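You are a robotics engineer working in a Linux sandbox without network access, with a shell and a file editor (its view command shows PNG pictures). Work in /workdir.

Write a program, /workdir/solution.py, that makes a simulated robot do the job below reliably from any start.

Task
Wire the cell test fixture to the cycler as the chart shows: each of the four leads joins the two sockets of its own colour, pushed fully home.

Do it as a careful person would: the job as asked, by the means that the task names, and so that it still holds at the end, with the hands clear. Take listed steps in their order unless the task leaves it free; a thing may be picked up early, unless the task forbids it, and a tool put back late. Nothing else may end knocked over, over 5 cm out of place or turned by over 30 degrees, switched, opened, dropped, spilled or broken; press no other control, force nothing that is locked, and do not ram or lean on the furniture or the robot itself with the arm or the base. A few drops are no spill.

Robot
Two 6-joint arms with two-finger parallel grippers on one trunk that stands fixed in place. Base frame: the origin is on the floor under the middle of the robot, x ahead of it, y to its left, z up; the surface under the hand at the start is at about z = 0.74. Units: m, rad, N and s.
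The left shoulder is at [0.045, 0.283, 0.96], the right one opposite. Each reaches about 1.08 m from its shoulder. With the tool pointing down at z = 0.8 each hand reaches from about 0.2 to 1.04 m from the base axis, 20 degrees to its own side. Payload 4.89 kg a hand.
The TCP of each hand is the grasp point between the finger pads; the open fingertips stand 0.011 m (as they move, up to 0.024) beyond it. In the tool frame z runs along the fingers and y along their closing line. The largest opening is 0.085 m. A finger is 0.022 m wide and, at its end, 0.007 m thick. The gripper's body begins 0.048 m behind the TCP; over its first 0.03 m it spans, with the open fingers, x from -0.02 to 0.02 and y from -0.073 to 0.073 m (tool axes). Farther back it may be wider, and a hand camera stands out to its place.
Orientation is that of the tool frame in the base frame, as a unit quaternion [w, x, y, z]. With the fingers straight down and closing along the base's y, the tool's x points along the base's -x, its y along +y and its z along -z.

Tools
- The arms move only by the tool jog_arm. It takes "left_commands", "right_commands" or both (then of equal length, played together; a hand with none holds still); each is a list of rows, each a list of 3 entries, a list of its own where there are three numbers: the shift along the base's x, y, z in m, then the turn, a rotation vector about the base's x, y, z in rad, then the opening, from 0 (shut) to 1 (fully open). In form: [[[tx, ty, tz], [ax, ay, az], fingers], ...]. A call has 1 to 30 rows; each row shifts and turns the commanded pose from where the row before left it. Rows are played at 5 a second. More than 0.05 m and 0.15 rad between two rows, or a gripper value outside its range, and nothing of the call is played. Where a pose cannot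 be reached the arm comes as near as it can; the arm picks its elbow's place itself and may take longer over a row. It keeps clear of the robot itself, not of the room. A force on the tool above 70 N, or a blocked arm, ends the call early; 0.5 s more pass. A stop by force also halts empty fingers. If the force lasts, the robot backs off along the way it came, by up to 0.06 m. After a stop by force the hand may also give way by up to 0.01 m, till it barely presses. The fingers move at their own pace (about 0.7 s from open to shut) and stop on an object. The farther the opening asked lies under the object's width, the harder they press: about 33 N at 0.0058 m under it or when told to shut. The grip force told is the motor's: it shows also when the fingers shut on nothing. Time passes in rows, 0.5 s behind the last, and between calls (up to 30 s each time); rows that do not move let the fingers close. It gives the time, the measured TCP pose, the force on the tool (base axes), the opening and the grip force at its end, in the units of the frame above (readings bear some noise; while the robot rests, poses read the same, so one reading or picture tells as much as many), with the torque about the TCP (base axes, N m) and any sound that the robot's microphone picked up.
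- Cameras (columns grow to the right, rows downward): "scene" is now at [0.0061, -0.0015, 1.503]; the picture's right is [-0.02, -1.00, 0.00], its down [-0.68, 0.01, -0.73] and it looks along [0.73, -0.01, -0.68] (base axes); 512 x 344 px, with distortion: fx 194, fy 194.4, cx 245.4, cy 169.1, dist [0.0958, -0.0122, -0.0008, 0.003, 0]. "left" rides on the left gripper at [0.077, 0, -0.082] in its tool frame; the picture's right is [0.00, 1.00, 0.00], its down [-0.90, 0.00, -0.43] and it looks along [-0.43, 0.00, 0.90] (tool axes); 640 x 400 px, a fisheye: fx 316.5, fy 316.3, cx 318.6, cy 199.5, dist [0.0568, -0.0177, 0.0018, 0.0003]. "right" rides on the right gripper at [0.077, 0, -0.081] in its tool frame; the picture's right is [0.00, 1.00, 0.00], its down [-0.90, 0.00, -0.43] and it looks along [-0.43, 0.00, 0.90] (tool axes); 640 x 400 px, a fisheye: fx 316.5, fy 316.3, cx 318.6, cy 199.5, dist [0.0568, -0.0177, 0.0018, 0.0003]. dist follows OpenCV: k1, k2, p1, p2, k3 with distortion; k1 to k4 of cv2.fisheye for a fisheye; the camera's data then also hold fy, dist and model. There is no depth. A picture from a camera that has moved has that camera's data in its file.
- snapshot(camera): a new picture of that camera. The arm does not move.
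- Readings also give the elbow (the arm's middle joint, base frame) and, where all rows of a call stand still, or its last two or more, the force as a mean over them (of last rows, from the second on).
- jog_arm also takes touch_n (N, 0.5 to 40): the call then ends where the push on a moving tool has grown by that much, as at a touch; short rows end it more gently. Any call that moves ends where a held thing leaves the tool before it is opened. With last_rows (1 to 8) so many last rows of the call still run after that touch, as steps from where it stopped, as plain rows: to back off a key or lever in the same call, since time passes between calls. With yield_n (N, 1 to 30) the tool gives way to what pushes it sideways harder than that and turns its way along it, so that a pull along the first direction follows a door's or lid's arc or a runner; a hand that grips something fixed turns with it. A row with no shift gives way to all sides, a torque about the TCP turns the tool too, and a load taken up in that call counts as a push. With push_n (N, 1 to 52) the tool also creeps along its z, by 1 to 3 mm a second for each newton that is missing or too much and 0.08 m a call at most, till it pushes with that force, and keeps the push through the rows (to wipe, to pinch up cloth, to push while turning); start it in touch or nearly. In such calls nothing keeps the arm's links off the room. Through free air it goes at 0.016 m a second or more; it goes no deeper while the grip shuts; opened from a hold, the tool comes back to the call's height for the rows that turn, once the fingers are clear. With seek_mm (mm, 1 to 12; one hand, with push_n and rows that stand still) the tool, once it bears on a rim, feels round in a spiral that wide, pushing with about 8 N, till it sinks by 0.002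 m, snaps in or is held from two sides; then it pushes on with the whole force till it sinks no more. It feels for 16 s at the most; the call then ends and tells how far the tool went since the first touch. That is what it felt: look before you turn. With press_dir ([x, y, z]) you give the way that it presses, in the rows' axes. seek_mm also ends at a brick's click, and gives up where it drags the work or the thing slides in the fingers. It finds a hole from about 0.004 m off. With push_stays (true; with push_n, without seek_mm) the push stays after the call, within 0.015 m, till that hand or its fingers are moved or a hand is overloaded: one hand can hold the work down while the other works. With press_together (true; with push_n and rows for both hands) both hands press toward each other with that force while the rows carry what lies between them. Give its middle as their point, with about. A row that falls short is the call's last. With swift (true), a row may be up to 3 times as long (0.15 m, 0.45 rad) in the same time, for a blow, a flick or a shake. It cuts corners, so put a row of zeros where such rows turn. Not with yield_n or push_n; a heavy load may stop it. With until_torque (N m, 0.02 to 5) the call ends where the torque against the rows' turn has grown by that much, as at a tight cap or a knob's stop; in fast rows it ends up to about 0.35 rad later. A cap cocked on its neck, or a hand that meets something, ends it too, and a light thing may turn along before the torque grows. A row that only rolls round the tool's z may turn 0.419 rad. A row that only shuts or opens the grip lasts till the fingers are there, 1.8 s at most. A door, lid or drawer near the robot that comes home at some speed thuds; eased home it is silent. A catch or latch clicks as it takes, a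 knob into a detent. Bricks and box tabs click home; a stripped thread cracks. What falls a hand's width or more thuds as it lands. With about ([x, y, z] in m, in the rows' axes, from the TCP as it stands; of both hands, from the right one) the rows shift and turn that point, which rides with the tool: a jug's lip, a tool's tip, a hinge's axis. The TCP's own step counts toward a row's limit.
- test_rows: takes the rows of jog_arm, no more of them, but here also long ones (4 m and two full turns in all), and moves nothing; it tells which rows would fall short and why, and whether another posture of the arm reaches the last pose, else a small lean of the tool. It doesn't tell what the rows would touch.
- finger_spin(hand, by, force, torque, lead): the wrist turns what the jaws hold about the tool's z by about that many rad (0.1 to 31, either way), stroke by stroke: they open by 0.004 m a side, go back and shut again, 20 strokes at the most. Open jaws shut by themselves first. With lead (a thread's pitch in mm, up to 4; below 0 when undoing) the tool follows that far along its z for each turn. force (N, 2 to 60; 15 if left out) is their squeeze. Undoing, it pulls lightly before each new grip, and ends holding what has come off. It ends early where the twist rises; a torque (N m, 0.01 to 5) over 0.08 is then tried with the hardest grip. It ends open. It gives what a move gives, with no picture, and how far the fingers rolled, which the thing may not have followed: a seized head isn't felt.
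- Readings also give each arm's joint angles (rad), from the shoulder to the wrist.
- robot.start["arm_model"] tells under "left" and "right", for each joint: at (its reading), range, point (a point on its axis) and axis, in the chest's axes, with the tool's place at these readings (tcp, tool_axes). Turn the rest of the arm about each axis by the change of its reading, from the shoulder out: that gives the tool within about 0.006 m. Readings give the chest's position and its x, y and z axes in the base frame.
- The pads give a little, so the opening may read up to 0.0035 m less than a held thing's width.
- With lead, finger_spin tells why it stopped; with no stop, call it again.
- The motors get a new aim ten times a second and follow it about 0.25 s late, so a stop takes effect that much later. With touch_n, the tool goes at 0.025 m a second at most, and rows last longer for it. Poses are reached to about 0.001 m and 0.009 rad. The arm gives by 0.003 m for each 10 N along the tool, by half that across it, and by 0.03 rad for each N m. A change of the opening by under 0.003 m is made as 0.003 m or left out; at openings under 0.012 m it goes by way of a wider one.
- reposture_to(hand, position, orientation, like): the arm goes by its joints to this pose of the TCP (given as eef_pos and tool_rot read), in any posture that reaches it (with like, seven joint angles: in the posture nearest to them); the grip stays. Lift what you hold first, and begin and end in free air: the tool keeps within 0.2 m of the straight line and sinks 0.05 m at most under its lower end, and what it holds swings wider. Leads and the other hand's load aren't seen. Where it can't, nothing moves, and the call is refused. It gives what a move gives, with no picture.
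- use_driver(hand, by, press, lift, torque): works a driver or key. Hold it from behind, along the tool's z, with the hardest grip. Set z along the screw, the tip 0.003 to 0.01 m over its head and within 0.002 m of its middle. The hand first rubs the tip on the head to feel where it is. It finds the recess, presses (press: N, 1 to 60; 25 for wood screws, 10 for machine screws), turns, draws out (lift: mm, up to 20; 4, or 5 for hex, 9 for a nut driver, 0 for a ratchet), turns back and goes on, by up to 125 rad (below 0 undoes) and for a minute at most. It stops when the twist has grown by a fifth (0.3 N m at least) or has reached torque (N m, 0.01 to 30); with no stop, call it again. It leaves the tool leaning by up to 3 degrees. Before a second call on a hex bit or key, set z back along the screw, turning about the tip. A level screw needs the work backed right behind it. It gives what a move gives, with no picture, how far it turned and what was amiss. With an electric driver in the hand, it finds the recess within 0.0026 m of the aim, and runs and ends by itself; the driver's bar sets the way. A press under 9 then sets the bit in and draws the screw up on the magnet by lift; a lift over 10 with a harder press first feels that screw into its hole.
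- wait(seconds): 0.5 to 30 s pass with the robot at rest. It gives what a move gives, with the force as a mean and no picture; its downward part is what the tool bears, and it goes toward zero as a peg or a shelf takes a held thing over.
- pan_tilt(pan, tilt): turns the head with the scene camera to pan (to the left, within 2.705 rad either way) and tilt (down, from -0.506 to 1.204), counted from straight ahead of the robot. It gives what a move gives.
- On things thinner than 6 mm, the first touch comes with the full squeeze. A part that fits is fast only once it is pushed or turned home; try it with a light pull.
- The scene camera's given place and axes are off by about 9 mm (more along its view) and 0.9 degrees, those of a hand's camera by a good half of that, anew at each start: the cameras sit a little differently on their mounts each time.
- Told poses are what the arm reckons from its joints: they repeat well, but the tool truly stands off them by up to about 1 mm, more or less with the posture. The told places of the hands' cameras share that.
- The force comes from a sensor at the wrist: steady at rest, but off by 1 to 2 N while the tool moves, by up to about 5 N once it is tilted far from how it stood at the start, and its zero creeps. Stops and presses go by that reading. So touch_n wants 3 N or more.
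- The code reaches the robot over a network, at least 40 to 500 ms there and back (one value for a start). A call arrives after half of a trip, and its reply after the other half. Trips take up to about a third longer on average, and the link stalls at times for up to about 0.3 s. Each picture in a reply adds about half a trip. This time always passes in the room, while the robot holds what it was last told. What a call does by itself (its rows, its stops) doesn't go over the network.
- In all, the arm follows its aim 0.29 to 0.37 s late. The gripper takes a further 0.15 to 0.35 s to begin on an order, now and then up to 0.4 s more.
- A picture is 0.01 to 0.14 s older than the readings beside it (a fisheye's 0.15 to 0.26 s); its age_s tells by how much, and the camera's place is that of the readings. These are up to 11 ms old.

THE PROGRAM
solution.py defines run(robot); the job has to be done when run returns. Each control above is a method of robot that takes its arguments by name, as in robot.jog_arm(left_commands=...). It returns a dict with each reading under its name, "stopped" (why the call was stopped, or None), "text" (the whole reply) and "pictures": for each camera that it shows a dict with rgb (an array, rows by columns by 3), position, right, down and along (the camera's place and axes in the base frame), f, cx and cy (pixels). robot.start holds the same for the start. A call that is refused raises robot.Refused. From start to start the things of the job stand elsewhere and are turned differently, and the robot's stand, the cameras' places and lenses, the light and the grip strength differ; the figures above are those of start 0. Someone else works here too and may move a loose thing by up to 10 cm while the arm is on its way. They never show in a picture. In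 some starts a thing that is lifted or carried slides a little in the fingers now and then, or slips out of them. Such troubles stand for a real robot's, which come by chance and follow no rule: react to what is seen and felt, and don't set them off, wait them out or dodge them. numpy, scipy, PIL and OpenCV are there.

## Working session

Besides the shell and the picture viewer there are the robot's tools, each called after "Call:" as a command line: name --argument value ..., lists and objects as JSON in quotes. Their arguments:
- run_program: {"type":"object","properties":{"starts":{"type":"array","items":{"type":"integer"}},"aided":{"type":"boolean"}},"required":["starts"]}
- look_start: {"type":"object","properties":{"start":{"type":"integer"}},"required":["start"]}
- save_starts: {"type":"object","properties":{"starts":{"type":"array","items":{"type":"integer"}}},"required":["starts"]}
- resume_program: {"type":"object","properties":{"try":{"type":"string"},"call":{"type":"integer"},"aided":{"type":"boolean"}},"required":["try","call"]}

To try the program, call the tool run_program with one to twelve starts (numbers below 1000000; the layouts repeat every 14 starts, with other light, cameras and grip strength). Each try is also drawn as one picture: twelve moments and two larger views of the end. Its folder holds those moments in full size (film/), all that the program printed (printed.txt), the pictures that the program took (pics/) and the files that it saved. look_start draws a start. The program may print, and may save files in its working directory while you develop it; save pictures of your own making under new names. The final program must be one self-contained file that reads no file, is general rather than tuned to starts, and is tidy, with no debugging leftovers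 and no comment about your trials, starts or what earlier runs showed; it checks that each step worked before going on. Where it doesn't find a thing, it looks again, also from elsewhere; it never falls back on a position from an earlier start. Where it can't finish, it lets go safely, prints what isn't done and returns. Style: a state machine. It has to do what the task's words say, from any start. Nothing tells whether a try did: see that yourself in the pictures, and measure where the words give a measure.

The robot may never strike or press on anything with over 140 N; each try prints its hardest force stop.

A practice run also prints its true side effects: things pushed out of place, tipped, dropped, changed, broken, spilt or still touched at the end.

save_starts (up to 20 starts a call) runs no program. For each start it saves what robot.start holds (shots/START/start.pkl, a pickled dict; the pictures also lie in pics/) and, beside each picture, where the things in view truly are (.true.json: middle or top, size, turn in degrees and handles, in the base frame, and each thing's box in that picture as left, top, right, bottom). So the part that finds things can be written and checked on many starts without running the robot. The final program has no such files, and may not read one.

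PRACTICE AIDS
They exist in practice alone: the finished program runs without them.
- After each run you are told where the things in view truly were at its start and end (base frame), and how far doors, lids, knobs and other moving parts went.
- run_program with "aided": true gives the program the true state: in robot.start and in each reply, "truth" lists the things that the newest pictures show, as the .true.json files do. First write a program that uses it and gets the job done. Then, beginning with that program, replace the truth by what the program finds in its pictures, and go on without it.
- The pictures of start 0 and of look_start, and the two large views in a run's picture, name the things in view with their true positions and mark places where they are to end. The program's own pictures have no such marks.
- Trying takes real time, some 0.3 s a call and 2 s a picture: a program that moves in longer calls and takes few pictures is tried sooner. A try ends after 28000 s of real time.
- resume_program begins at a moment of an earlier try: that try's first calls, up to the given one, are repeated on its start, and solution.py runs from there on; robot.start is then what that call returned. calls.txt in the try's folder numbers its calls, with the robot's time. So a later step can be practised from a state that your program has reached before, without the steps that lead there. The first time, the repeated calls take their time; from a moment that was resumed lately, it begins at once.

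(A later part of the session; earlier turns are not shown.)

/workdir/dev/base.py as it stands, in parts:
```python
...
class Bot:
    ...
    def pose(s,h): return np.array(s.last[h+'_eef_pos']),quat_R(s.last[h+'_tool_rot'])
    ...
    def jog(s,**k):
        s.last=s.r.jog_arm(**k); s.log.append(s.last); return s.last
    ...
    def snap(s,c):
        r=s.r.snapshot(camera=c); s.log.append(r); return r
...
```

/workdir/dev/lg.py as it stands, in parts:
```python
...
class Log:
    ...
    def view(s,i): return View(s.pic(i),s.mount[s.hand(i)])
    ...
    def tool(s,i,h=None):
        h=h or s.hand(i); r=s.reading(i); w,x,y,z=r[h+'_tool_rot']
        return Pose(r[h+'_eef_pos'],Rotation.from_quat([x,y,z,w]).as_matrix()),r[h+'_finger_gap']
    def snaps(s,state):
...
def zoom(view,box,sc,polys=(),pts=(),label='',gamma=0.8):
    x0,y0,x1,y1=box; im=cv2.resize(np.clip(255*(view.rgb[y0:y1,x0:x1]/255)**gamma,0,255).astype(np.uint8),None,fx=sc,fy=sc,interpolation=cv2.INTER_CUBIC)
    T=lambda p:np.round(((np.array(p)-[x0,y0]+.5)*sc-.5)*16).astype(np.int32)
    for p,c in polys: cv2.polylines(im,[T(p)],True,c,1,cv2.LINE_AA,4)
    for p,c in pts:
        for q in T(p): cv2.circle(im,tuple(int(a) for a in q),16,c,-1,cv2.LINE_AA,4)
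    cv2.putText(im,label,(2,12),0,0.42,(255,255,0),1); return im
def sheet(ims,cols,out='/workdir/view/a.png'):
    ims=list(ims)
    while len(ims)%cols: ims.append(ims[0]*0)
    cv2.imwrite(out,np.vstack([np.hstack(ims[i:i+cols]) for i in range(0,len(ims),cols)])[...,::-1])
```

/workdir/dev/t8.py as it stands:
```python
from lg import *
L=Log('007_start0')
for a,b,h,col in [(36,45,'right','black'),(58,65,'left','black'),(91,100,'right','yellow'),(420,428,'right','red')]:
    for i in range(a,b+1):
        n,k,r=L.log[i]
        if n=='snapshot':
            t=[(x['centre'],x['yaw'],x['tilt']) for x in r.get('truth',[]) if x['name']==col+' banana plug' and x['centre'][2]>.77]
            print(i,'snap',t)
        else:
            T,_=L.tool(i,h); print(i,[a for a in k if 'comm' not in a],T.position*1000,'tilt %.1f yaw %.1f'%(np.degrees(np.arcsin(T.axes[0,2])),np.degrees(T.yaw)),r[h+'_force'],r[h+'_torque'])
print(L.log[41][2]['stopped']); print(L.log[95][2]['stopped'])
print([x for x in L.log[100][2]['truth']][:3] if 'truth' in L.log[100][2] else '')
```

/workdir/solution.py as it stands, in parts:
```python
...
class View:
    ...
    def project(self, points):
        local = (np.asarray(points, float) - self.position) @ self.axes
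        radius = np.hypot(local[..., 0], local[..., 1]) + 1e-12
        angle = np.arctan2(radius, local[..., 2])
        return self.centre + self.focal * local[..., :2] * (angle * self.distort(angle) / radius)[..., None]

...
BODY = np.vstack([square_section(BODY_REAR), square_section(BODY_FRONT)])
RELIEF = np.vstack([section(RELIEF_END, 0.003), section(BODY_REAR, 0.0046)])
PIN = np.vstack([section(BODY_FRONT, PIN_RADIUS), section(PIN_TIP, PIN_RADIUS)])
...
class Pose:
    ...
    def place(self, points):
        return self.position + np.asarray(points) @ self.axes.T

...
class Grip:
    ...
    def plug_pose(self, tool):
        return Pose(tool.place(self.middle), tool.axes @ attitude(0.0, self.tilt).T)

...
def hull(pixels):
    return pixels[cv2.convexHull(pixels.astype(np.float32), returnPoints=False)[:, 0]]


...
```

```bash
cd /workdir; head -150 runs/007_start0/printed.txt | cut -c1-220
```

```text
  [survey #26] [(array([843.6, 154.3, 785.5]), np.float64(0.13)), (array([ 846.3, -155.4,  786.5]), np.float64(0.02))]
  [choose #28] black right->right at [762. -83.] yaw 73 sc 1.06 | along -8 twist 0 tilt 11 lean 0 cost 0.0
  [approach #30] black right->right at [761.5 -81.5] yaw 75 sc 1.05 | along -8 twist 0 tilt 11 lean 0 cost 0.0
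    #32 46s r {'touch_n': 4} [0.7583, -0.093, 0.7652] [-1.0, 0.7, 1.3] 0.028 stopped in row 9 (right hand): the force on the tool changed by as muc
  [take #34] grip [-7.5  0.  22.1] tilt 11.0 gap 12.8
    #35 59s r {'touch_n': 9} [0.7802, -0.2312, 0.8073] [-0.1, -0.3, 0.2] 0.0128 
  [carry #35] 
    #37 61s r {'touch_n': 9} [0.7833, -0.2296, 0.8013] [0.1, -0.2, 0.3] 0.0128 
  [aim #37] grip [-5.8 -0.1 17. ] tilt 10.5 gap 12.8 hole [0. 0. 0.]
  [aim #38] grip [-5.8 -0.1 17. ] tilt 10.5 gap 12.8 hole [-0.   0.2 -0.2]
    #39 63s r {'touch_n': 9} [0.803, -0.23, 0.8023] [-0.8, 0.0, -0.5] 0.0128 
    #40 64s r {'touch_n': 10} [0.8031, -0.2299, 0.8025] [-0.7, 0.1, -0.3] 0.0128 stopped in row 4 (right hand): the force on the tool changed by as muc
    #41 71s r {'push_n': 12, 'seek_mm': 4, 'press_dir': ''} [0.8192, -0.2292, 0.8066] [0.7, -0.4, -1.1] 0.0128 stopped in row 3 (right hand): it sank and bears again, or is held fro
  [enter #41] depth 10.3
    #42 74s r {'touch_n': np.float64(28.7)} [0.8212, -0.2292, 0.8067] [-3.3, -0.3, 1.0] 0.0128 stopped in row 11 (right hand): the force on the tool changed by as mu
    #43 76s r {'touch_n': np.float64(24.7)} [0.8212, -0.2292, 0.8067] [-4.0, -0.7, 2.3] 0.0128 stopped in row 8 (right hand): the force on the tool changed by as muc
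  [push #44] depth 13.0
black plug is in the right panel, 1.9 mm from home
  [check #46] 
  [choose #50] black left->left at [ 719.  -134.5] yaw 68 sc 1.08 | along -8 twist 0 tilt 11 lean 0 cost 0.0
  [approach #52] black left->left at [ 715.5 -133.5] yaw 68 sc 1.10 | along -8 twist 0 tilt 11 lean 0 cost 0.0
    #54 100s l {'touch_n': 4} [0.7113, -0.1443, 0.765] [-0.5, 0.3, 3.0] 0.028 
  [take #56] grip [-7.6 -0.  21.3] tilt 11.0 gap 12.8
    #57 118s l {'touch_n': 9} [0.7778, 0.1299, 0.8044] [-0.2, -0.7, 0.1] 0.0131 
  [carry #57] 
  [aim #58] grip [-7.2 -0.5 20.5] tilt 8.2 gap 13.1 hole [0.  0.  0.2]
    #59 120s l {'touch_n': 9} [0.7991, 0.1296, 0.8048] [-1.5, -1.0, -0.1] 0.0128 
    #60 122s l {'touch_n': 10} [0.8034, 0.1294, 0.8053] [-2.8, -0.3, 0.0] 0.0128 stopped in row 7 (left hand): the force on the tool changed by as much
    #61 128s l {'push_n': 12, 'seek_mm': 4, 'press_dir': ''} [0.8105, 0.1293, 0.8079] [-3.5, 0.0, -0.7] 0.0128 stopped in row 3 (left hand): it sank and bears again, or is held from
  [enter #61] depth 5.9
    #62 130s l {'touch_n': np.float64(24.5)} [0.8108, 0.1291, 0.8078] [-2.4, 0.0, -2.1] 0.0128 stopped in row 9 (left hand): the force on the tool changed by as much
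  [push #63] depth 6.1
black plug is in the left panel, 12.7 mm from home
  [check #65] 
  [choose #68] red left->left at [729.  65.] yaw -127 sc 1.11 | along -8 twist 0 tilt 11 lean 0 cost 0.1
  [approach #70] red left->left at [727.5  64. ] yaw -127 sc 1.07 | along -8 twist 0 tilt 11 lean 0 cost 0.0
    #72 150s l {'touch_n': 4} [0.7344, 0.0732, 0.7652] [-0.5, -0.5, 0.1] 0.0285 stopped in row 9 (left hand): the force on the tool changed by as much
  [take #74] grip [-7.5  0.  22. ] tilt 11.0 gap 13.1
    #75 162s l {'touch_n': 9} [0.7781, 0.1794, 0.8061] [-1.7, -0.8, 0.3] 0.0131 
  [carry #75] 
red plug: it has slid in the fingers and is taken anew
  [aim #76] grip [-7.5  0.  22. ] tilt 11.0 gap 13.1 hole [  0.1 -50.    0.2]
    #77 165s l {'touch_n': 9} [0.7583, 0.1795, 0.8055] [0.8, -1.2, 0.1] 0.0131 
    #78 168s l {'touch_n': 4} [0.7599, 0.1803, 0.7667] [-0.6, -0.2, 1.6] 0.0131 stopped in row 13 (left hand): the force on the tool changed by as muc
  [set_down #79] 
  [choose #83] yellow right->right at [664.5 -42.5] yaw 98 sc 0.98 | along -8 twist 0 tilt 11 lean 0 cost 0.0
  [approach #85] yellow right->right at [667.  -40.5] yaw 100 sc 0.98 | along -8 twist 0 tilt 11 lean 0 cost 0.0
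    #87 189s r {'touch_n': 4} [0.6692, -0.0515, 0.7651] [-0.4, 0.0, 3.5] 0.0285 
  [take #89] grip [-7.5  0.  21.8] tilt 11.0 gap 12.8
    #90 202s r {'touch_n': 9} [0.7799, -0.1301, 0.8051] [-0.1, -0.3, 0.9] 0.0131 
  [carry #90] 
  [aim #91] grip [-5.3  0.1 17.4] tilt 11.1 gap 13.1 hole [-0.   0.4  0.2]
    #92 204s r {'touch_n': 9} [0.8034, -0.1304, 0.8023] [-1.0, 0.0, 0.6] 0.0131 
    #93 205s r {'touch_n': 9} [0.8035, -0.1296, 0.8028] [-0.6, -0.6, 0.0] 0.0131 
    #94 207s r {'touch_n': 10} [0.8046, -0.1296, 0.803] [-1.5, 0.2, -0.4] 0.0131 stopped in row 5 (right hand): the force on the tool changed by as muc
    #95 213s r {'push_n': 12, 'seek_mm': 4, 'press_dir': ''} [0.8162, -0.1295, 0.8064] [-2.5, -0.3, -0.5] 0.0128 stopped in row 3 (right hand): it sank and bears again, or is held fro
  [enter #95] depth 7.3
    #96 215s r {'touch_n': np.float64(25.5)} [0.817, -0.1291, 0.8066] [-1.7, -0.1, -0.9] 0.0128 stopped in row 9 (right hand): the force on the tool changed by as muc
    #97 217s r {'touch_n': np.float64(26.3)} [0.8171, -0.1289, 0.8065] [-4.5, -0.4, -0.6] 0.0128 stopped in row 8 (right hand): the force on the tool changed by as muc
  [push #98] depth 9.3
yellow plug is in the right panel, 7.0 mm from home
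  [check #100] 
  [choose #104] yellow left->left at [623.5 -45.5] yaw 100 sc 1.00 | along -8 twist 0 tilt 11 lean 0 cost 0.0
  [approach #106] yellow left->left at [620.5 -45. ] yaw 100 sc 0.94 | along -8 twist 0 tilt 11 lean 0 cost 0.0
    #108 239s l {'touch_n': 4} [0.6224, -0.0565, 0.7652] [-0.6, -0.1, 1.7] 0.0275 stopped in row 9 (left hand): the force on the tool changed by as much
  [take #110] grip [-7.5 -0.  22.1] tilt 11.0 gap 12.8
    #111 259s l {'touch_n': 9} [0.7765, 0.2287, 0.806] [-1.6, -0.2, 1.3] 0.0131 
  [carry #111] 
yellow plug: it has slid in the fingers and is taken anew
  [aim #112] grip [-7.5 -0.  22.1] tilt 11.0 gap 13.1 hole [   2.9 -359.3    1.1]
    #113 261s l {'touch_n': 9} [0.7588, 0.2284, 0.8061] [-0.4, -0.5, 0.2] 0.0131 
    #114 264s l {'touch_n': 4} [0.7596, 0.2287, 0.7691] [-0.5, -0.6, 1.9] 0.0128 stopped in row 12 (left hand): the force on the tool changed by as muc
  [set_down #115] 
  [choose #118] yellow left->left at [774.5 237.5] yaw 33 sc 0.92 | along -8 twist 0 tilt 11 lean 0 cost 8.3
  [approach #120] yellow left->left at [775.5 235. ] yaw 36 sc 0.95 | along -8 twist 0 tilt 11 lean 0 cost 5.9
    #122 280s l {'touch_n': 4} [0.7662, 0.2285, 0.7685] [-0.6, -0.5, 1.5] 0.0275 stopped in row 9 (left hand): the force on the tool changed by as much
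  [take #124] grip [-6.9  0.  25.4] tilt 11.0 gap 12.8
    #125 288s l {'touch_n': 9} [0.7778, 0.2291, 0.809] [-0.3, -0.9, 0.4] 0.0128 
  [carry #125] 
yellow plug: it has slid in the fingers and is taken anew
  [aim #126] grip [-6.9  0.  25.4] tilt 11.0 gap 12.8 hole [   2.9 -359.3    1.1]
    #127 290s l {'touch_n': 9} [0.7585, 0.2287, 0.8088] [0.0, -0.3, 0.6] 0.0128 
    #128 293s l {'touch_n': 4} [0.7589, 0.2286, 0.7702] [-0.8, 0.1, 2.0] 0.0128 stopped in row 13 (left hand): the force on the tool changed by as muc
  [set_down #129] 
  [choose #132] yellow left->left at [775.5 238.5] yaw 33 sc 0.89 | along -8 twist 0 tilt 11 lean 0 cost 5.5
  [approach #134] yellow left->left at [776.5 236. ] yaw 35 sc 0.97 | along -8 twist 0 tilt 11 lean 0 cost 0.6
    #136 310s l {'touch_n': 4} [0.7674, 0.2292, 0.7664] [-1.1, -0.8, 1.1] 0.0285 stopped in row 9 (left hand): the force on the tool changed by as much
  [take #138] grip [-7.2 -0.  23.4] tilt 11.0 gap 13.1
    #139 318s l {'touch_n': 9} [0.7774, 0.2293, 0.8074] [-0.9, 0.0, 0.2] 0.0131 
  [carry #139] 
yellow plug: it has slid in the fingers and is taken anew
  [aim #140] grip [-7.2 -0.  23.4] tilt 11.0 gap 13.1 hole [   2.9 -359.3    1.1]
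    #141 320s l {'touch_n': 9} [0.7589, 0.229, 0.8071] [-0.1, -0.9, -0.1] 0.0131 
    #142 323s l {'touch_n': 4} [0.7592, 0.2296, 0.7686] [0.2, 0.0, 1.8] 0.0128 stopped in row 12 (left hand): the force on the tool changed by as muc
  [set_down #143] 
  [choose #146] yellow left->left at [776.  239.5] yaw 33 sc 0.88 | along -8 twist 0 tilt 11 lean 0 cost 4.3
  [approach #148] yellow left->left at [776.  236.5] yaw 37 sc 0.95 | along -8 twist 0 tilt 11 lean 0 cost 0.6
    #150 340s l {'touch_n': 4} [0.766, 0.2294, 0.768] [-0.7, -0.3, 1.9] 0.028 stopped in row 9 (left hand): the force on the tool changed by as much
  [take #152] grip [-7.  -0.  24.9] tilt 11.0 gap 13.1
    #153 348s l {'touch_n': 9} [0.7776, 0.2296, 0.8086] [-0.8, -1.2, 0.1] 0.0131 
  [carry #153] 
yellow plug: it has slid in the fingers and is taken anew
  [aim #154] grip [-7.  -0.  24.9] tilt 11.0 gap 13.1 hole [   2.9 -359.3    1.1]
    #155 350s l {'touch_n': 9} [0.7585, 0.2291, 0.8087] [-0.8, -0.1, -0.2] 0.0131 
    #156 354s l {'touch_n': 4} [0.759, 0.2293, 0.7698] [-0.4, -0.4, 2.0] 0.0131 stopped in row 13 (left hand): the force on the tool changed by as muc
  [set_down #157] 
  [choose #160] yellow left->left at [776.  239.5] yaw 33 sc 0.88 | along -8 twist 0 tilt 11 lean 0 cost 6.4
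  [approach #162] yellow left->left at [776.5 237. ] yaw 37 sc 0.96 | along -8 twist 0 tilt 11 lean 0 cost 1.0
    #164 370s l {'touch_n': 4} [0.767, 0.2299, 0.7675] [-1.1, -0.8, 0.9] 0.028 stopped in row 9 (left hand): the force on the tool changed by as much
  [take #166] grip [-7.1  0.  24.4] tilt 11.0 gap 13.1
    #167 378s l {'touch_n': 9} [0.7773, 0.2292, 0.8079] [-1.0, -1.3, 0.0] 0.0131 
  [carry #167] 
yellow plug: it has slid in the fingers and is taken anew
  [aim #168] grip [-7.1  0.  24.4] tilt 11.0 gap 13.1 hole [   2.9 -359.3    1.1]
    #169 380s l {'touch_n': 9} [0.7587, 0.2295, 0.8079] [-0.4, -1.2, -0.6] 0.0131 
    #170 383s l {'touch_n': 4} [0.7587, 0.2296, 0.7694] [-0.5, -0.9, 0.4] 0.0128 stopped in row 12 (left hand): the force on the tool changed by as muc
  [set_down #171] 
  [choose #174] yellow left->left at [775.5 239.5] yaw 33 sc 0.87 | along -8 twist 0 tilt 11 lean 0 cost 2.2
  [approach #176] yellow left->left at [775.5 237. ] yaw 35 sc 0.96 | along -8 twist 0 tilt 11 lean 0 cost 0.1
    #178 400s l {'touch_n': 4} [0.7663, 0.23, 0.765] [0.6, -1.1, 2.5] 0.0285 
  [take #180] grip [-7.6 -0.  21.3] tilt 11.0 gap 13.1
    #181 408s l {'touch_n': 9} [0.7773, 0.2292, 0.8051] [-0.5, -0.6, 0.5] 0.0128 
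  [carry #181] 
yellow plug: it has slid in the fingers and is taken anew
  [aim #182] grip [-7.6 -0.  21.3] tilt 11.0 gap 12.8 hole [   2.9 -359.3    1.1]
    #183 410s l {'touch_n': 9} [0.7583, 0.2288, 0.8051] [-0.1, -0.9, -0.2] 0.0128 
    #184 414s l {'touch_n': 4} [0.7592, 0.2295, 0.7664] [-0.6, 0.3, 2.2] 0.0128 stopped in row 13 (left hand): the force on the tool changed by as muc
  [set_down #185] 
  [choose #188] yellow left->left at [776.  239.5] yaw 33 sc 0.89 | along -8 twist 0 tilt 11 lean 0 cost 3.0
  [approach #190] yellow left->left at [776. 238.] yaw 33 sc 0.94 | along -8 twist 0 tilt 11 lean 0 cost 1.0
    #192 430s l {'touch_n': 4} [0.7661, 0.2317, 0.7673] [-0.7, -0.3, 1.7] 0.028 stopped in row 10 (left hand): the force on the tool changed by as muc
  [take #194] grip [-7.1 -0.  24.3] tilt 11.0 gap 13.1
    #195 439s l {'touch_n': 9} [0.7778, 0.2295, 0.808] [-1.0, -1.1, 0.8] 0.0128 
  [carry #195] 
yellow plug: it has slid in the fingers and is taken anew
  [aim #196] grip [-7.1 -0.  24.3] tilt 11.0 gap 12.8 hole [   2.9 -359.3    1.1]
    #197 441s l {'touch_n': 9} [0.7582, 0.229, 0.8078] [-0.5, -0.7, -0.1] 0.0128 
    #198 444s l {'touch_n': 4} [0.7587, 0.2292, 0.7694] [-0.9, -0.3, 1.4] 0.0128 stopped in row 12 (left hand): the force on the tool changed by as muc
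  [set_down #199] 
  [choose #202] yellow left->left at [776.5 239.5] yaw 33 sc 0.88 | along -8 twist 0 tilt 11 lean 0 cost 2.0
  [approach #204] yellow left->left at [775.5 236.5] yaw 35 sc 0.97 | along -8 twist 0 tilt 11 lean 0 cost 0.1
    #206 460s l {'touch_n': 4} [0.7664, 0.2302, 0.7653] [-0.7, -0.3, 4.3] 0.0275 
  [take #208] grip [-7.6  0.  21.4] tilt 11.0 gap 12.8
    #209 469s l {'touch_n': 9} [0.7776, 0.23, 0.804] [-1.0, -1.1, 0.0] 0.0128 
  [carry #209] 
    #211 470s l {'touch_n': 9} [0.784, 0.2293, 0.8009] [-0.6, -1.3, 0.5] 0.0128 
  [aim #211] grip [-2.1 -0.4 16.2] tilt 10.8 gap 12.8 hole [0.  0.  0.2]
yellow plug: it has slid in the fingers and is taken anew
  [aim #212] grip [-2.1 -0.4 16.2] tilt 10.8 gap 12.8 hole [0.  0.  0.2]
    #213 473s l {'touch_n': 9} [0.7582, 0.2289, 0.8012] [-0.1, -0.9, -0.8] 0.0128 
```

```bash
cd /workdir; python3 - <<'E'
import sys; sys.path.insert(0,'dev')
from lg import *
L=Log('007_start0')
ims=[]
for i,col,tg,g in L.snaps('aim'):
    if i not in (36,58,76,91,112,262): continue
    v=L.view(i)
    ims.append(zoom(v,(250,150,390,370),4,label=str(i)))
sheet(ims,3)
E
```

```text
(no output)
```

View /workdir/view/a.png

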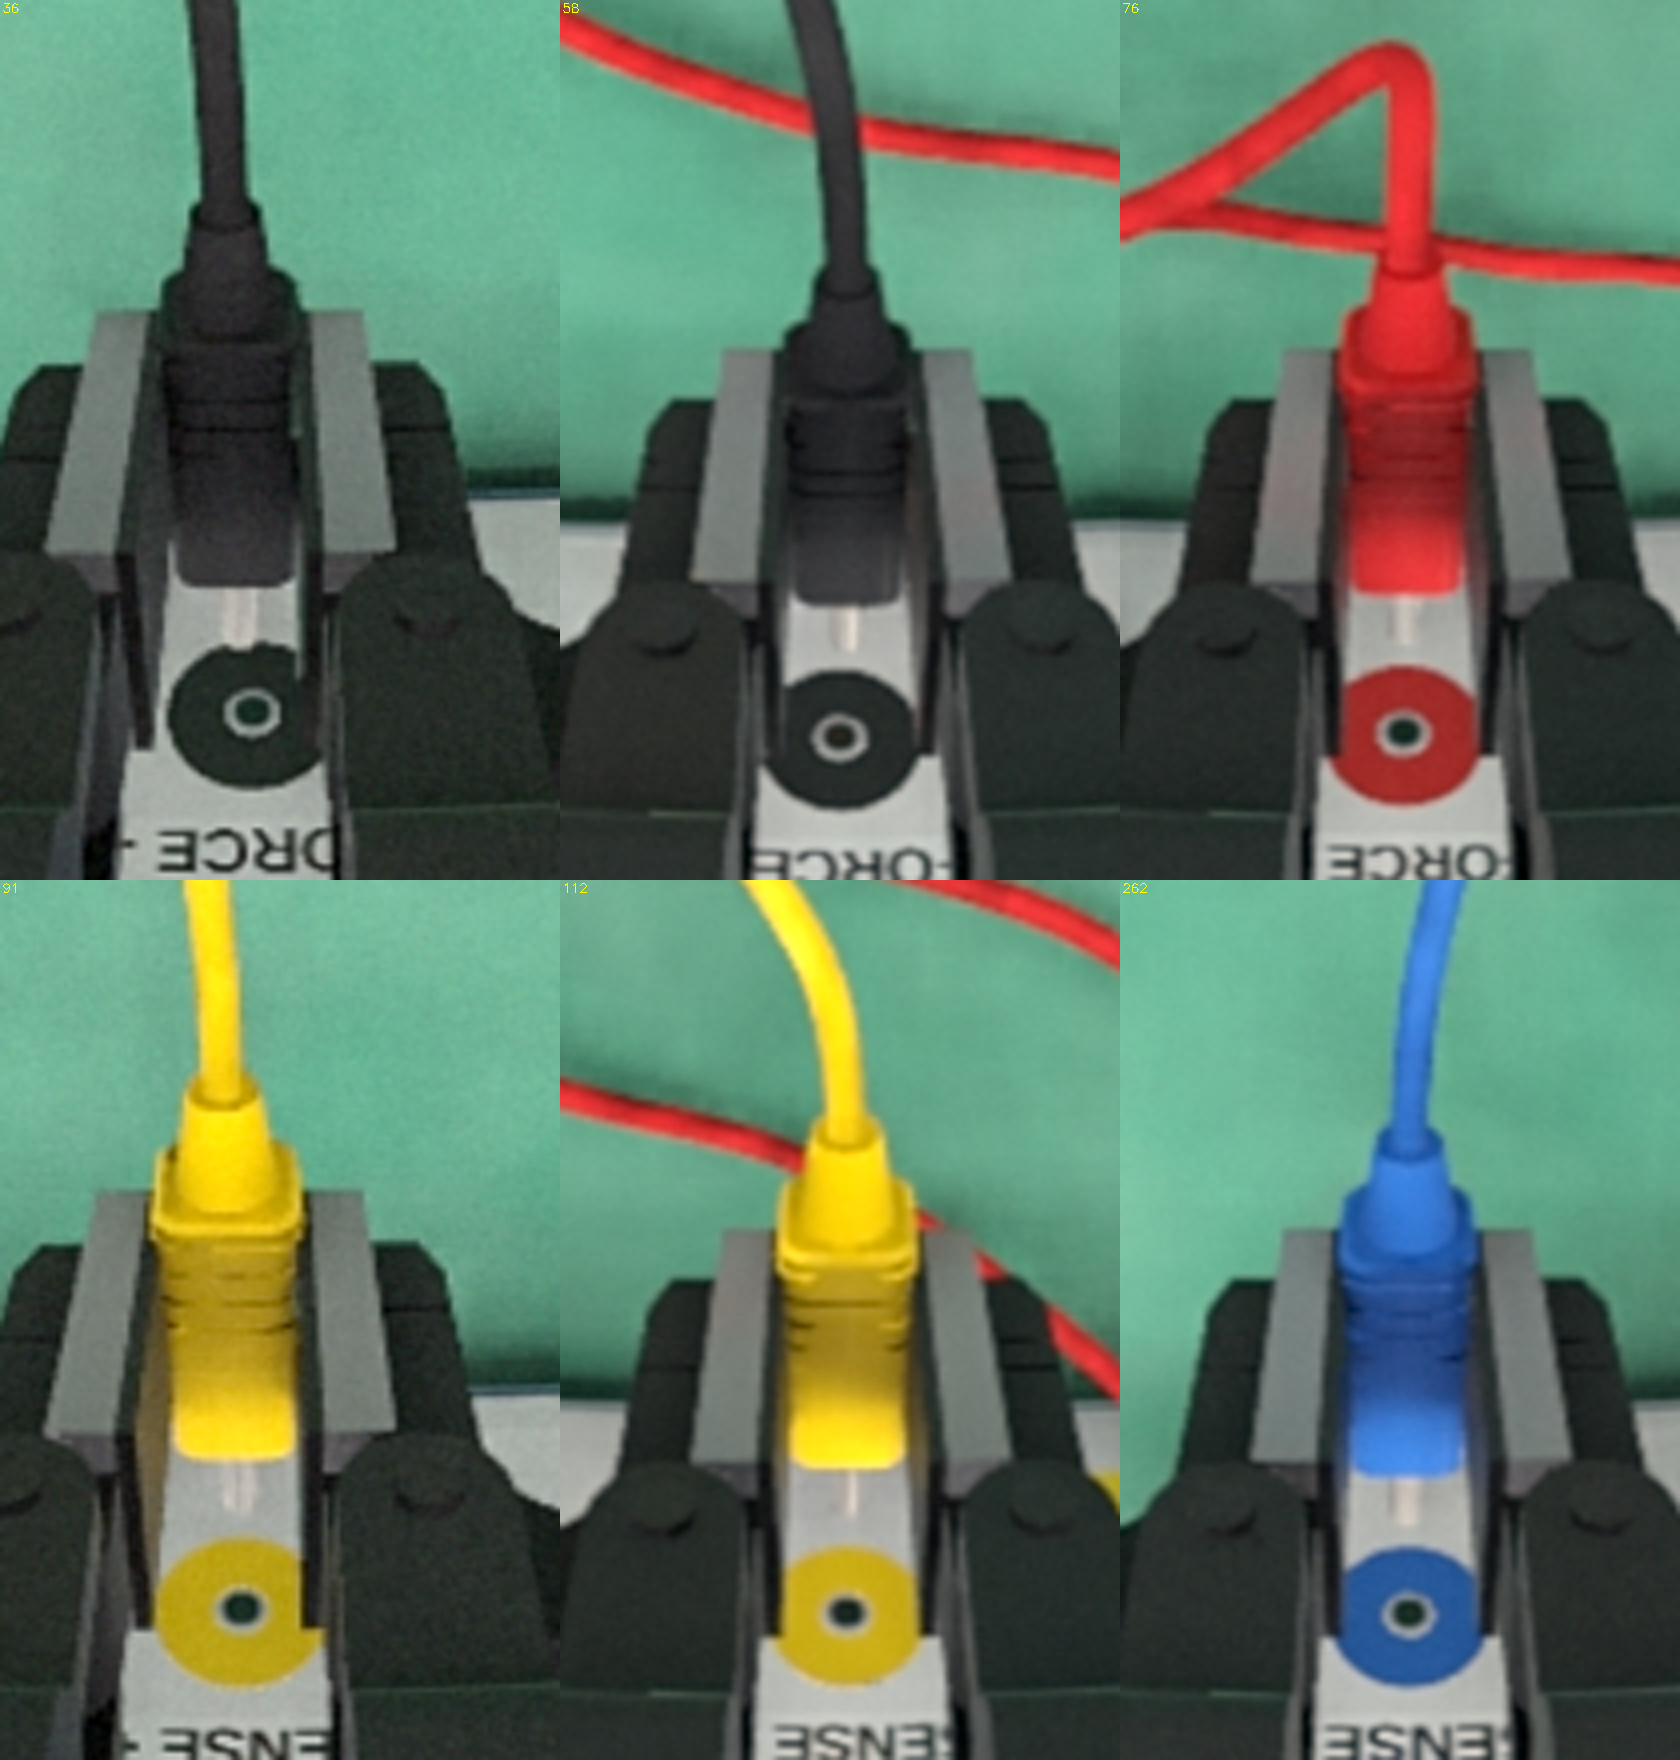

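```bash
cd /workdir; python3 dev/t8.py; cat dev/base.py; sed -n 55,66p runs/007_start0/calls.txt | cut -c1-200
```

```text
36 snap [([0.793, -0.231, 0.787], -90.0, 93)]
37 ['touch_n'] [ 783.3 -229.6  801.3] tilt 10.6 yaw 0.1 [0.1, -0.2, 0.3] [0.04, 0.0, 0.03]
38 snap [([0.795, -0.23, 0.782], -90.0, 93)]
39 ['touch_n'] [ 803.  -230.   802.3] tilt 10.6 yaw 0.1 [-0.8, 0.0, -0.5] [-0.01, -0.04, 0.01]
40 ['touch_n'] [ 803.1 -229.9  802.5] tilt 10.2 yaw 0.1 [-0.7, 0.1, -0.3] [-0.02, -0.02, 0.01]
41 ['push_n', 'seek_mm', 'press_dir'] [ 819.2 -229.2  806.6] tilt 7.8 yaw -0.5 [0.7, -0.4, -1.1] [0.0, -0.08, 0.01]
42 ['touch_n'] [ 821.2 -229.2  806.7] tilt 7.2 yaw -0.5 [-3.3, -0.3, 1.0] [-0.03, -0.11, 0.0]
43 ['touch_n'] [ 821.2 -229.2  806.7] tilt 7.1 yaw -0.3 [-4.0, -0.7, 2.3] [0.02, -0.09, 0.0]
44 [] [ 821.9 -229.3  806.5] tilt 7.7 yaw -0.4 [-0.3, 0.1, 0.1] [-0.02, -0.08, 0.01]
45 [] [ 818.4 -229.5  831. ] tilt 7.6 yaw -0.4 [0.1, -0.3, -0.7] [0.05, -0.01, -0.01]
58 snap [([0.791, 0.131, 0.786], -90.0, 90), ([0.832, -0.23, 0.786], -90.0, 90)]
59 ['touch_n'] [799.1 129.6 804.8] tilt 8.1 yaw 0.2 [-1.5, -1.0, -0.1] [0.13, -0.2, 0.03]
60 ['touch_n'] [803.4 129.4 805.3] tilt 7.7 yaw 0.3 [-2.8, -0.3, 0.0] [0.03, -0.27, 0.0]
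61 ['push_n', 'seek_mm', 'press_dir'] [810.5 129.3 807.9] tilt 6.7 yaw 0.1 [-3.5, 0.0, -0.7] [-0.02, -0.17, 0.01]
62 ['touch_n'] [810.8 129.1 807.8] tilt 6.2 yaw 0.1 [-2.4, 0.0, -2.1] [0.01, -0.2, 0.02]
63 [] [810.7 129.2 807.8] tilt 6.7 yaw 0.1 [-1.0, -0.5, -0.7] [0.08, -0.14, 0.02]
64 [] [807.1 129.3 832.6] tilt 6.7 yaw 0.1 [-0.7, -0.3, -1.0] [0.05, -0.11, 0.0]
65 snap [([0.822, 0.129, 0.785], -88.0, 92), ([0.832, -0.23, 0.786], -90.0, 90)]
91 snap [([0.791, -0.13, 0.786], -89.0, 90)]
92 ['touch_n'] [ 803.4 -130.4  802.3] tilt 11.4 yaw -0.1 [-1.0, 0.0, 0.6] [0.0, -0.13, 0.02]
93 ['touch_n'] [ 803.5 -129.6  802.8] tilt 11.4 yaw -0.1 [-0.6, -0.6, 0.0] [0.09, -0.1, 0.03]
94 ['touch_n'] [ 804.6 -129.6  803. ] tilt 10.9 yaw -0.1 [-1.5, 0.2, -0.4] [-0.01, -0.13, 0.03]
95 ['push_n', 'seek_mm', 'press_dir'] [ 816.2 -129.5  806.4] tilt 9.1 yaw -0.4 [-2.5, -0.3, -0.5] [0.04, -0.12, 0.01]
96 ['touch_n'] [ 817.  -129.1  806.6] tilt 8.6 yaw -0.4 [-1.7, -0.1, -0.9] [0.01, -0.14, 0.0]
97 ['touch_n'] [ 817.1 -128.9  806.5] tilt 8.6 yaw -0.4 [-4.5, -0.4, -0.6] [-0.01, -0.08, -0.01]
98 [] [ 818.2 -129.3  806.4] tilt 9.1 yaw -0.5 [-0.1, -0.1, 0.2] [0.03, -0.03, 0.02]
99 [] [ 813.6 -129.2  831.3] tilt 9.1 yaw -0.4 [-0.1, -0.1, 0.0] [0.03, -0.02, 0.02]
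100 snap [([0.827, -0.13, 0.786], -91.0, 89)]
420 ['touch_n'] [777.1 -79.6 804.1] tilt 20.0 yaw 0.1 [-0.2, -0.3, 0.0] [0.09, -0.05, 0.05]
421 snap [([0.784, -0.08, 0.79], -90.0, 82)]
422 ['touch_n'] [798.5 -79.8 801.8] tilt 22.3 yaw 0.3 [-0.8, 0.2, 0.1] [0.01, -0.12, 0.02]
423 ['touch_n'] [811.  -79.9 802.5] tilt 22.3 yaw 0.1 [-1.0, -0.7, 1.7] [0.14, -0.1, 0.06]
424 ['touch_n'] [813.4 -79.5 802.6] tilt 21.8 yaw 0.2 [-3.4, -0.8, 2.4] [0.05, -0.11, 0.03]
425 ['touch_n'] [813.8 -79.5 802.3] tilt 21.9 yaw 0.0 [-0.9, -0.5, -0.1] [0.08, -0.11, 0.04]
426 [] [814.7 -79.5 802.3] tilt 22.3 yaw 0.0 [-0.4, -0.6, 0.0] [0.09, -0.07, 0.06]
427 [] [810.7 -79.6 827. ] tilt 22.3 yaw 0.0 [0.3, -0.3, -0.5] [0.06, -0.02, 0.02]
428 snap [([0.821, -0.079, 0.787], -92.0, 88)]
stopped in row 3 (right hand): it sank and bears again, or is held from two sides; the commanded pose is now the measured one
stopped in row 3 (right hand): it sank and bears again, or is held from two sides; the commanded pose is now the measured one
[{'name': 'blue test lead', 'centre': [0.63, 0.27, 0.742], 'corners': [[0.649, 0.401, 0.742], [0.619, 0.401, 0.742], [0.605, 0.124, 0.746], [0.649, 0.123, 0.746]], 'top_z': 0.747}, {'name': 'blue banana plug', 'centre': [0.605, 0.093, 0.746], 'size': [0.013, 0.013, 0.059], 'yaw': 179.0, 'tilt': 90, 'foot_top_z': [0.74, 0.753]}, {'name': 'blue banana plug', 'centre': [0.649, 0.093, 0.746], 'size': [0.013, 0.013, 0.059], 'yaw': 179.0, 'tilt': 90, 'foot_top_z': [0.74, 0.753]}]
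import numpy as np, cv2, pickle, time
from scipy.spatial.transform import Rotation as Rot

def quat_R(q): return Rot.from_quat([q[1],q[2],q[3],q[0]]).as_matrix()
def tool_R(yaw, tilt):
    R0=np.diag([-1.,1.,-1.])
    return Rot.from_euler('z',yaw).as_matrix()@Rot.from_euler('y',-tilt).as_matrix()@R0
class Bot:
    def __init__(s,robot):
        s.r=robot; s.last=robot.start; s.open={'left':1.,'right':1.}; s.log=[]
    def pose(s,h): return np.array(s.last[h+'_eef_pos']),quat_R(s.last[h+'_tool_rot'])
    def rows(s,h,p,R,g=None,step=0.04,ang=0.12,n=None):
        p0,R0=s.pose(h)
        if g is not None: s.open[h]=g
        d=np.array(p)-p0; w=Rot.from_matrix(R@R0.T).as_rotvec()
        n=n or max(1,int(np.ceil(max(np.linalg.norm(d)/step,np.linalg.norm(w)/ang))))
        return [[(d/n).tolist(),(w/n).tolist(),s.open[h]] for _ in range(n)]
    def jog(s,**k):
        s.last=s.r.jog_arm(**k); s.log.append(s.last); return s.last
    def move(s,h,p,R,g=None,step=0.04,**k):
        return s.jog(**{h+'_commands':s.rows(h,p,R,g,step)},**k)
    def snap(s,c):
        r=s.r.snapshot(camera=c); s.log.append(r); return r
    def save(s,name='log.pkl'): pickle.dump([dict(x) for x in s.log],open(name,'wb'))
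55 100.5 s jog_arm
56 102.2 s jog_arm
57 118.4 s jog_arm
58 118.5 s snapshot
59 120.5 s jog_arm
60 122.5 s jog_arm
61 128.0 s jog_arm
62 130.4 s jog_arm
63 131.8 s jog_arm
64 133.3 s jog_arm
65 133.4 s snapshot
66 136.1 s jog_arm
```

```bash
cd /workdir; cat > dev/exp.sh <<'E'
#!/bin/bash
# usage: dev/exp.sh < body ; builds solution.py from base.py + helpers + body
cd /workdir; cat dev/base.py > solution.py; cat >> solution.py <<'F'
np.set_printoptions(suppress=True,precision=1)
def show(b,h,tag=''):
    r=b.last; p,R=b.pose(h)
    print(tag,'t=%.1f'%r['clock'],p*1000,'tilt %.1f yaw %.1f roll %.1f'%(np.degrees(np.arcsin(R[0,2])),np.degrees(np.arctan2(-R[1,0],-R[0,0])),np.degrees(np.arcsin(R[2,1]))),r[h+'_force'],r[h+'_torque'],r[h+'_finger_gap'],(r['stopped'] or '')[:110],[l[:200] for l in r['text'].split('\n') if l.split(':')[0] not in r and not l.startswith('stopped')])
def tr(b,h,col):
    r=b.snap(h); print('   truth',[(x['centre'],x['yaw'],x['tilt']) for x in r.get('truth',[]) if x['name']==col+' banana plug' and x['centre'][2]>.77])
Z=[0,0,0]
F
cat >> solution.py
E
chmod +x dev/exp.sh; dev/exp.sh <<'E'
def run(robot):
    b=Bot(robot); h='left'; show(b,h,'start')
    for n in (20,30):
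        b.jog(left_commands=[[Z,Z,0]]*10,push_n=n,press_dir=[1,0,0],yield_n=2); show(b,h,'push+yield')
    tr(b,h,'black')
E
```

```text
(no output)
```

Call:
resume_program --try "007_start0" --call 62 --aided true

```text
start 0: the program ran to its end; ended at 136 s after 3 calls; force stops 0; side effects: cc black lead a is still touched; cc black lead a does not stay where it was left; picture: runs/008_start0/film.png
truly, at the start (base frame, m): blue test lead middle [0.63, 0.27, 0.742]; blue banana plug middle [0.605, 0.093, 0.746], turned 179.0 degrees; blue banana plug middle [0.649, 0.093, 0.746], turned 179.0 degrees; red test lead middle [0.769, 0.241, 0.743]; red banana plug middle [0.695, 0.091, 0.746], turned 143.0 degrees; red banana plug middle [0.73, 0.065, 0.746], turned 143.0 degrees; yellow test lead middle [0.676, -0.219, 0.742]; yellow banana plug middle [0.622, -0.047, 0.746], turned 10.0 degrees; yellow banana plug middle [0.666, -0.042, 0.746], turned 9.0 degrees; black test lead middle [0.707, -0.249, 0.745]; black banana plug middle [0.72, -0.069, 0.746], turned -9.0 degrees; black banana plug middle [0.76, -0.082, 0.746], turned -15.0 degrees
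truly, at the end (base frame, m): blue test lead middle [0.63, 0.27, 0.742]; blue banana plug middle [0.605, 0.093, 0.746], turned 179.0 degrees; blue banana plug middle [0.649, 0.093, 0.746], turned 179.0 degrees; red test lead middle [0.769, 0.241, 0.743]; red banana plug middle [0.695, 0.091, 0.746], turned 143.0 degrees; red banana plug middle [0.73, 0.065, 0.746], turned 143.0 degrees; yellow test lead middle [0.673, -0.219, 0.742]; yellow banana plug middle [0.622, -0.047, 0.746], turned 10.0 degrees; yellow banana plug middle [0.666, -0.042, 0.746], turned 9.0 degrees; black test lead middle [0.681, -0.054, 0.761]; black banana plug middle [0.823, 0.13, 0.788], turned -90.0 degrees; wiring chart middle [1.143, -0.184, 0.873], turned -86.0 degrees
start t=130.4 [810.8 129.2 807.8] tilt 6.2 yaw 0.1 roll 0.6 [-2.4, 0.0, -2.1] [0.01, -0.2, 0.02] 0.0128 stopped in row 9 (left hand): the force on the tool changed by as much as was asked; the commanded pose now li []
push+yield t=133.2 [811.5 128.8 807.4] tilt 6.2 yaw 0.1 roll 0.6 [-15.9, -0.6, -1.3] [0.01, -0.03, 0.06] 0.0128  []
push+yield t=135.9 [811.9 128.8 807.4] tilt 5.7 yaw 0.1 roll 0.7 [-29.4, 0.9, -0.4] [0.07, 0.0, 0.07] 0.0128  []
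   truth [([0.823, 0.13, 0.788], -90.0, 86), ([0.832, -0.23, 0.786], -90.0, 90)]
```

```bash
cd /workdir; dev/exp.sh <<'E'
def run(robot):
    b=Bot(robot); h='left'; show(b,h,'start')
    hole=np.array([0.8445,0.130,0.786])
    def wig(deg,n=20,k=3):
        p,R=b.pose(h)
        b.jog(left_commands=[[Z,[0,-np.radians(deg)/k,0],0]]*k+[[Z,Z,0]]*2,push_n=n,press_dir=[1,0,0],about=(hole+[0.003,0,0]-p).tolist()); show(b,h,'wig %g'%deg)
    wig(0); wig(-2); wig(-2); tr(b,h,'black')
    for i in range(6):
        wig(2)
    tr(b,h,'black')
E
```

```text
(no output)
```

Call:
resume_program --try "007_start0" --call 62 --aided true

```text
start 0: the program ran to its end; ended at 147 s after 11 calls; force stops 0; side effects: cc black lead a is still touched; picture: runs/009_start0/film.png
truly, at the start (base frame, m): blue test lead middle [0.63, 0.27, 0.742]; blue banana plug middle [0.605, 0.093, 0.746], turned 179.0 degrees; blue banana plug middle [0.649, 0.093, 0.746], turned 179.0 degrees; red test lead middle [0.769, 0.241, 0.743]; red banana plug middle [0.695, 0.091, 0.746], turned 143.0 degrees; red banana plug middle [0.73, 0.065, 0.746], turned 143.0 degrees; yellow test lead middle [0.676, -0.219, 0.742]; yellow banana plug middle [0.622, -0.047, 0.746], turned 10.0 degrees; yellow banana plug middle [0.666, -0.042, 0.746], turned 9.0 degrees; black test lead middle [0.707, -0.249, 0.745]; black banana plug middle [0.72, -0.069, 0.746], turned -9.0 degrees; black banana plug middle [0.76, -0.082, 0.746], turned -15.0 degrees
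truly, at the end (base frame, m): blue test lead middle [0.63, 0.27, 0.742]; blue banana plug middle [0.605, 0.093, 0.746], turned 179.0 degrees; blue banana plug middle [0.649, 0.093, 0.746], turned 179.0 degrees; red test lead middle [0.769, 0.241, 0.743]; red banana plug middle [0.695, 0.091, 0.746], turned 143.0 degrees; red banana plug middle [0.73, 0.065, 0.746], turned 143.0 degrees; yellow test lead middle [0.673, -0.219, 0.742]; yellow banana plug middle [0.622, -0.047, 0.746], turned 10.0 degrees; yellow banana plug middle [0.666, -0.042, 0.746], turned 9.0 degrees; black test lead middle [0.685, -0.052, 0.759]; black banana plug middle [0.832, 0.13, 0.785], turned -90.0 degrees; wiring chart middle [1.143, -0.184, 0.873], turned -86.0 degrees
start t=130.4 [810.8 129.2 807.8] tilt 6.2 yaw 0.1 roll 0.6 [-2.4, 0.0, -2.1] [0.01, -0.2, 0.02] 0.0128 stopped in row 9 (left hand): the force on the tool changed by as much as was asked; the commanded pose now li []
wig 0 t=132.2 [811.4 128.7 807.5] tilt 6.3 yaw 0.2 roll 0.8 [-22.7, 2.6, 2.6] [0.07, -0.16, 0.1] 0.0128  []
wig -2 t=133.9 [812.  128.7 807.4] tilt 4.2 yaw 0.3 roll 0.7 [-17.9, 2.2, -0.4] [0.06, -0.22, 0.07] 0.0128  []
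wig -2 t=135.7 [813.3 128.7 807.6] tilt 2.1 yaw 0.3 roll 0.8 [-21.0, 3.0, -0.4] [-0.01, -0.16, 0.09] 0.0128  []
   truth [([0.823, 0.13, 0.788], -89.0, 86)]
wig 2 t=137.5 [816.6 129.1 806.4] tilt 3.9 yaw 0.2 roll 0.7 [-16.2, 2.3, -1.1] [-0.05, -0.02, 0.05] 0.0128  []
wig 2 t=139.3 [819.7 129.  805.3] tilt 6.0 yaw 0.3 roll 0.4 [-11.1, 1.6, -2.4] [-0.06, 0.14, 0.04] 0.0128  []
wig 2 t=141.0 [820.8 129.1 804.7] tilt 6.9 yaw -0.0 roll 0.7 [-22.8, 1.7, 0.0] [0.15, 0.34, 0.04] 0.0128  []
wig 2 t=142.8 [820.3 129.2 804.3] tilt 8.6 yaw -0.0 roll 0.5 [-20.1, 0.8, -0.3] [0.24, 0.85, 0.06] 0.0128  []
wig 2 t=144.6 [820. 129. 804.] tilt 10.7 yaw -0.1 roll 0.6 [-17.9, 1.2, 0.9] [0.11, 0.7, 0.04] 0.0128  []
wig 2 t=146.3 [819.6 129.  803.7] tilt 12.7 yaw -0.1 roll 0.6 [-21.3, 2.5, 3.5] [0.13, 0.73, 0.05] 0.0128  []
   truth [([0.832, 0.13, 0.785], -90.0, 92)]
```

```bash
cd /workdir
python3 - <<'E'
import sys; sys.path.insert(0,'dev')
from lg import *
L=Log('007_start0')
ims=[]
for i,col,tg,g in L.snaps('aim'):
    v=L.view(i); tool,gap=L.tool(i)
    t=[(x['centre'],x['yaw'],x['tilt']) for x in L.log[i][2].get('truth',[]) if x['name']==col+' banana plug' and abs(x['centre'][1]-tool.position[1])<.02 and x['centre'][2]>.77]
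    print(i,col,tg,g.middle*1000,'nominal',g.plug_pose(tool).position*1000,'tooltilt %.1f'%np.degrees(np.arcsin(tool.axes[0,2])),t)
    if i not in (76,91,112,262): continue
    polys=[(hull(v.project(g.plug_pose(tool).place(P))),(255,255,255)) for P in (BODY,RELIEF,PIN)]
    u=int(v.project(tool.place(g.middle))[0])
    ims.append(zoom(v,(u-24,195,u+24,325),9,polys,label=str(i),gamma=1))
sheet(ims,4)
E
```

```text
36 black right [-7.5  0.  22.1] nominal [ 791.8 -231.2  787.1] tooltilt 11.1 [([0.793, -0.231, 0.787], -90.0, 93)]
38 black right [-7.5  0.  22.1] nominal [ 794.7 -229.6  780.9] tooltilt 10.6 [([0.795, -0.23, 0.782], -90.0, 93)]
58 black left [-7.6 -0.  21.3] nominal [789.4 130.  785. ] tooltilt 11.2 [([0.791, 0.131, 0.786], -90.0, 90)]
76 red left [-7.5  0.  22. ] nominal [789.6 179.3 785.9] tooltilt 10.8 [([0.789, 0.18, 0.786], -90.0, 90)]
91 yellow right [-7.5  0.  21.8] nominal [ 791.3 -130.1  785.1] tooltilt 10.8 [([0.791, -0.13, 0.786], -89.0, 90)]
112 yellow left [-7.5 -0.  22.1] nominal [788.2 228.8 785.8] tooltilt 11.2 [([0.787, 0.229, 0.786], -89.0, 90)]
126 yellow left [-6.9  0.  25.4] nominal [789.5 229.2 785.4] tooltilt 11.1 [([0.789, 0.23, 0.786], -90.0, 90)]
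140 yellow left [-7.2 -0.  23.4] nominal [789.  229.2 785.8] tooltilt 11.1 [([0.788, 0.23, 0.786], -90.0, 90)]
154 yellow left [-7.  -0.  24.9] nominal [789.2 229.6 785.5] tooltilt 10.9 [([0.789, 0.23, 0.786], -89.0, 90)]
168 yellow left [-7.1  0.  24.4] nominal [788.9 229.2 785.3] tooltilt 10.9 [([0.789, 0.23, 0.786], -90.0, 90)]
182 yellow left [-7.6 -0.  21.3] nominal [788.8 229.3 785.6] tooltilt 10.8 [([0.788, 0.23, 0.786], -89.0, 90)]
196 yellow left [-7.1 -0.  24.3] nominal [789.4 229.6 785.5] tooltilt 11.0 [([0.788, 0.23, 0.786], -90.0, 90)]
210 yellow left [-7.6  0.  21.4] nominal [789.3 230.  784.5] tooltilt 11.4 [([0.789, 0.231, 0.785], -89.0, 90)]
212 yellow left [-7.6  0.  21.4] nominal [795.4 229.4 781.3] tooltilt 10.6 [([0.796, 0.23, 0.782], -90.0, 90)]
226 yellow left [-7.5 -0.  21.9] nominal [788.8 229.6 785.5] tooltilt 10.9 [([0.789, 0.23, 0.786], -89.0, 90)]
228 yellow left [-7.5 -0.  21.9] nominal [794.8 229.1 782.3] tooltilt 9.9 [([0.795, 0.23, 0.783], -90.0, 89)]
242 yellow left [-7.5 -0.  21.9] nominal [788.5 229.8 785.9] tooltilt 11.1 [([0.789, 0.23, 0.786], -90.0, 90)]
244 yellow left [-7.5 -0.  21.9] nominal [794.1 228.9 782.5] tooltilt 9.6 [([0.794, 0.23, 0.783], -90.0, 88)]
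262 blue left [-7.5  0.  21.9] nominal [788.6  78.9 785.9] tooltilt 11.0 [([0.789, 0.079, 0.786], -90.0, 90)]
264 blue left [-7.5  0.  21.9] nominal [794.8  79.6 782. ] tooltilt 11.4 [([0.795, 0.08, 0.783], -90.0, 91)]
282 red left [-7.5  0.  22. ] nominal [788.5 179.4 785.9] tooltilt 11.1 [([0.789, 0.18, 0.787], -90.0, 93)]
341 blue right [-6.9 -0.  25.1] nominal [ 792.2 -181.3  785.7] tooltilt 11.0 [([0.792, -0.182, 0.787], -90.0, 93)]
343 blue right [-6.9 -0.  25.1] nominal [ 795.2 -180.6  782.1] tooltilt 10.2 [([0.795, -0.181, 0.783], -90.0, 92)]
419 red right [-7.1 -0.  24.1] nominal [791.7 -80.2 786.6] tooltilt 11.1 [([0.785, -0.081, 0.794], -90.0, 73)]
421 red right [-7.1 -0.  24.1] nominal [792.  -79.6 783.9] tooltilt 20.0 [([0.784, -0.08, 0.79], -90.0, 82)]
440 red left [-7.5  0.  21.9] nominal [789.2 178.6 785.6] tooltilt 10.9 [([0.789, 0.179, 0.786], 102.0, 90)]
442 red left [-7.5  0.  21.9] nominal [792.9 179.6 783.5] tooltilt 9.9 [([0.793, 0.18, 0.784], -11.0, 89)]
```

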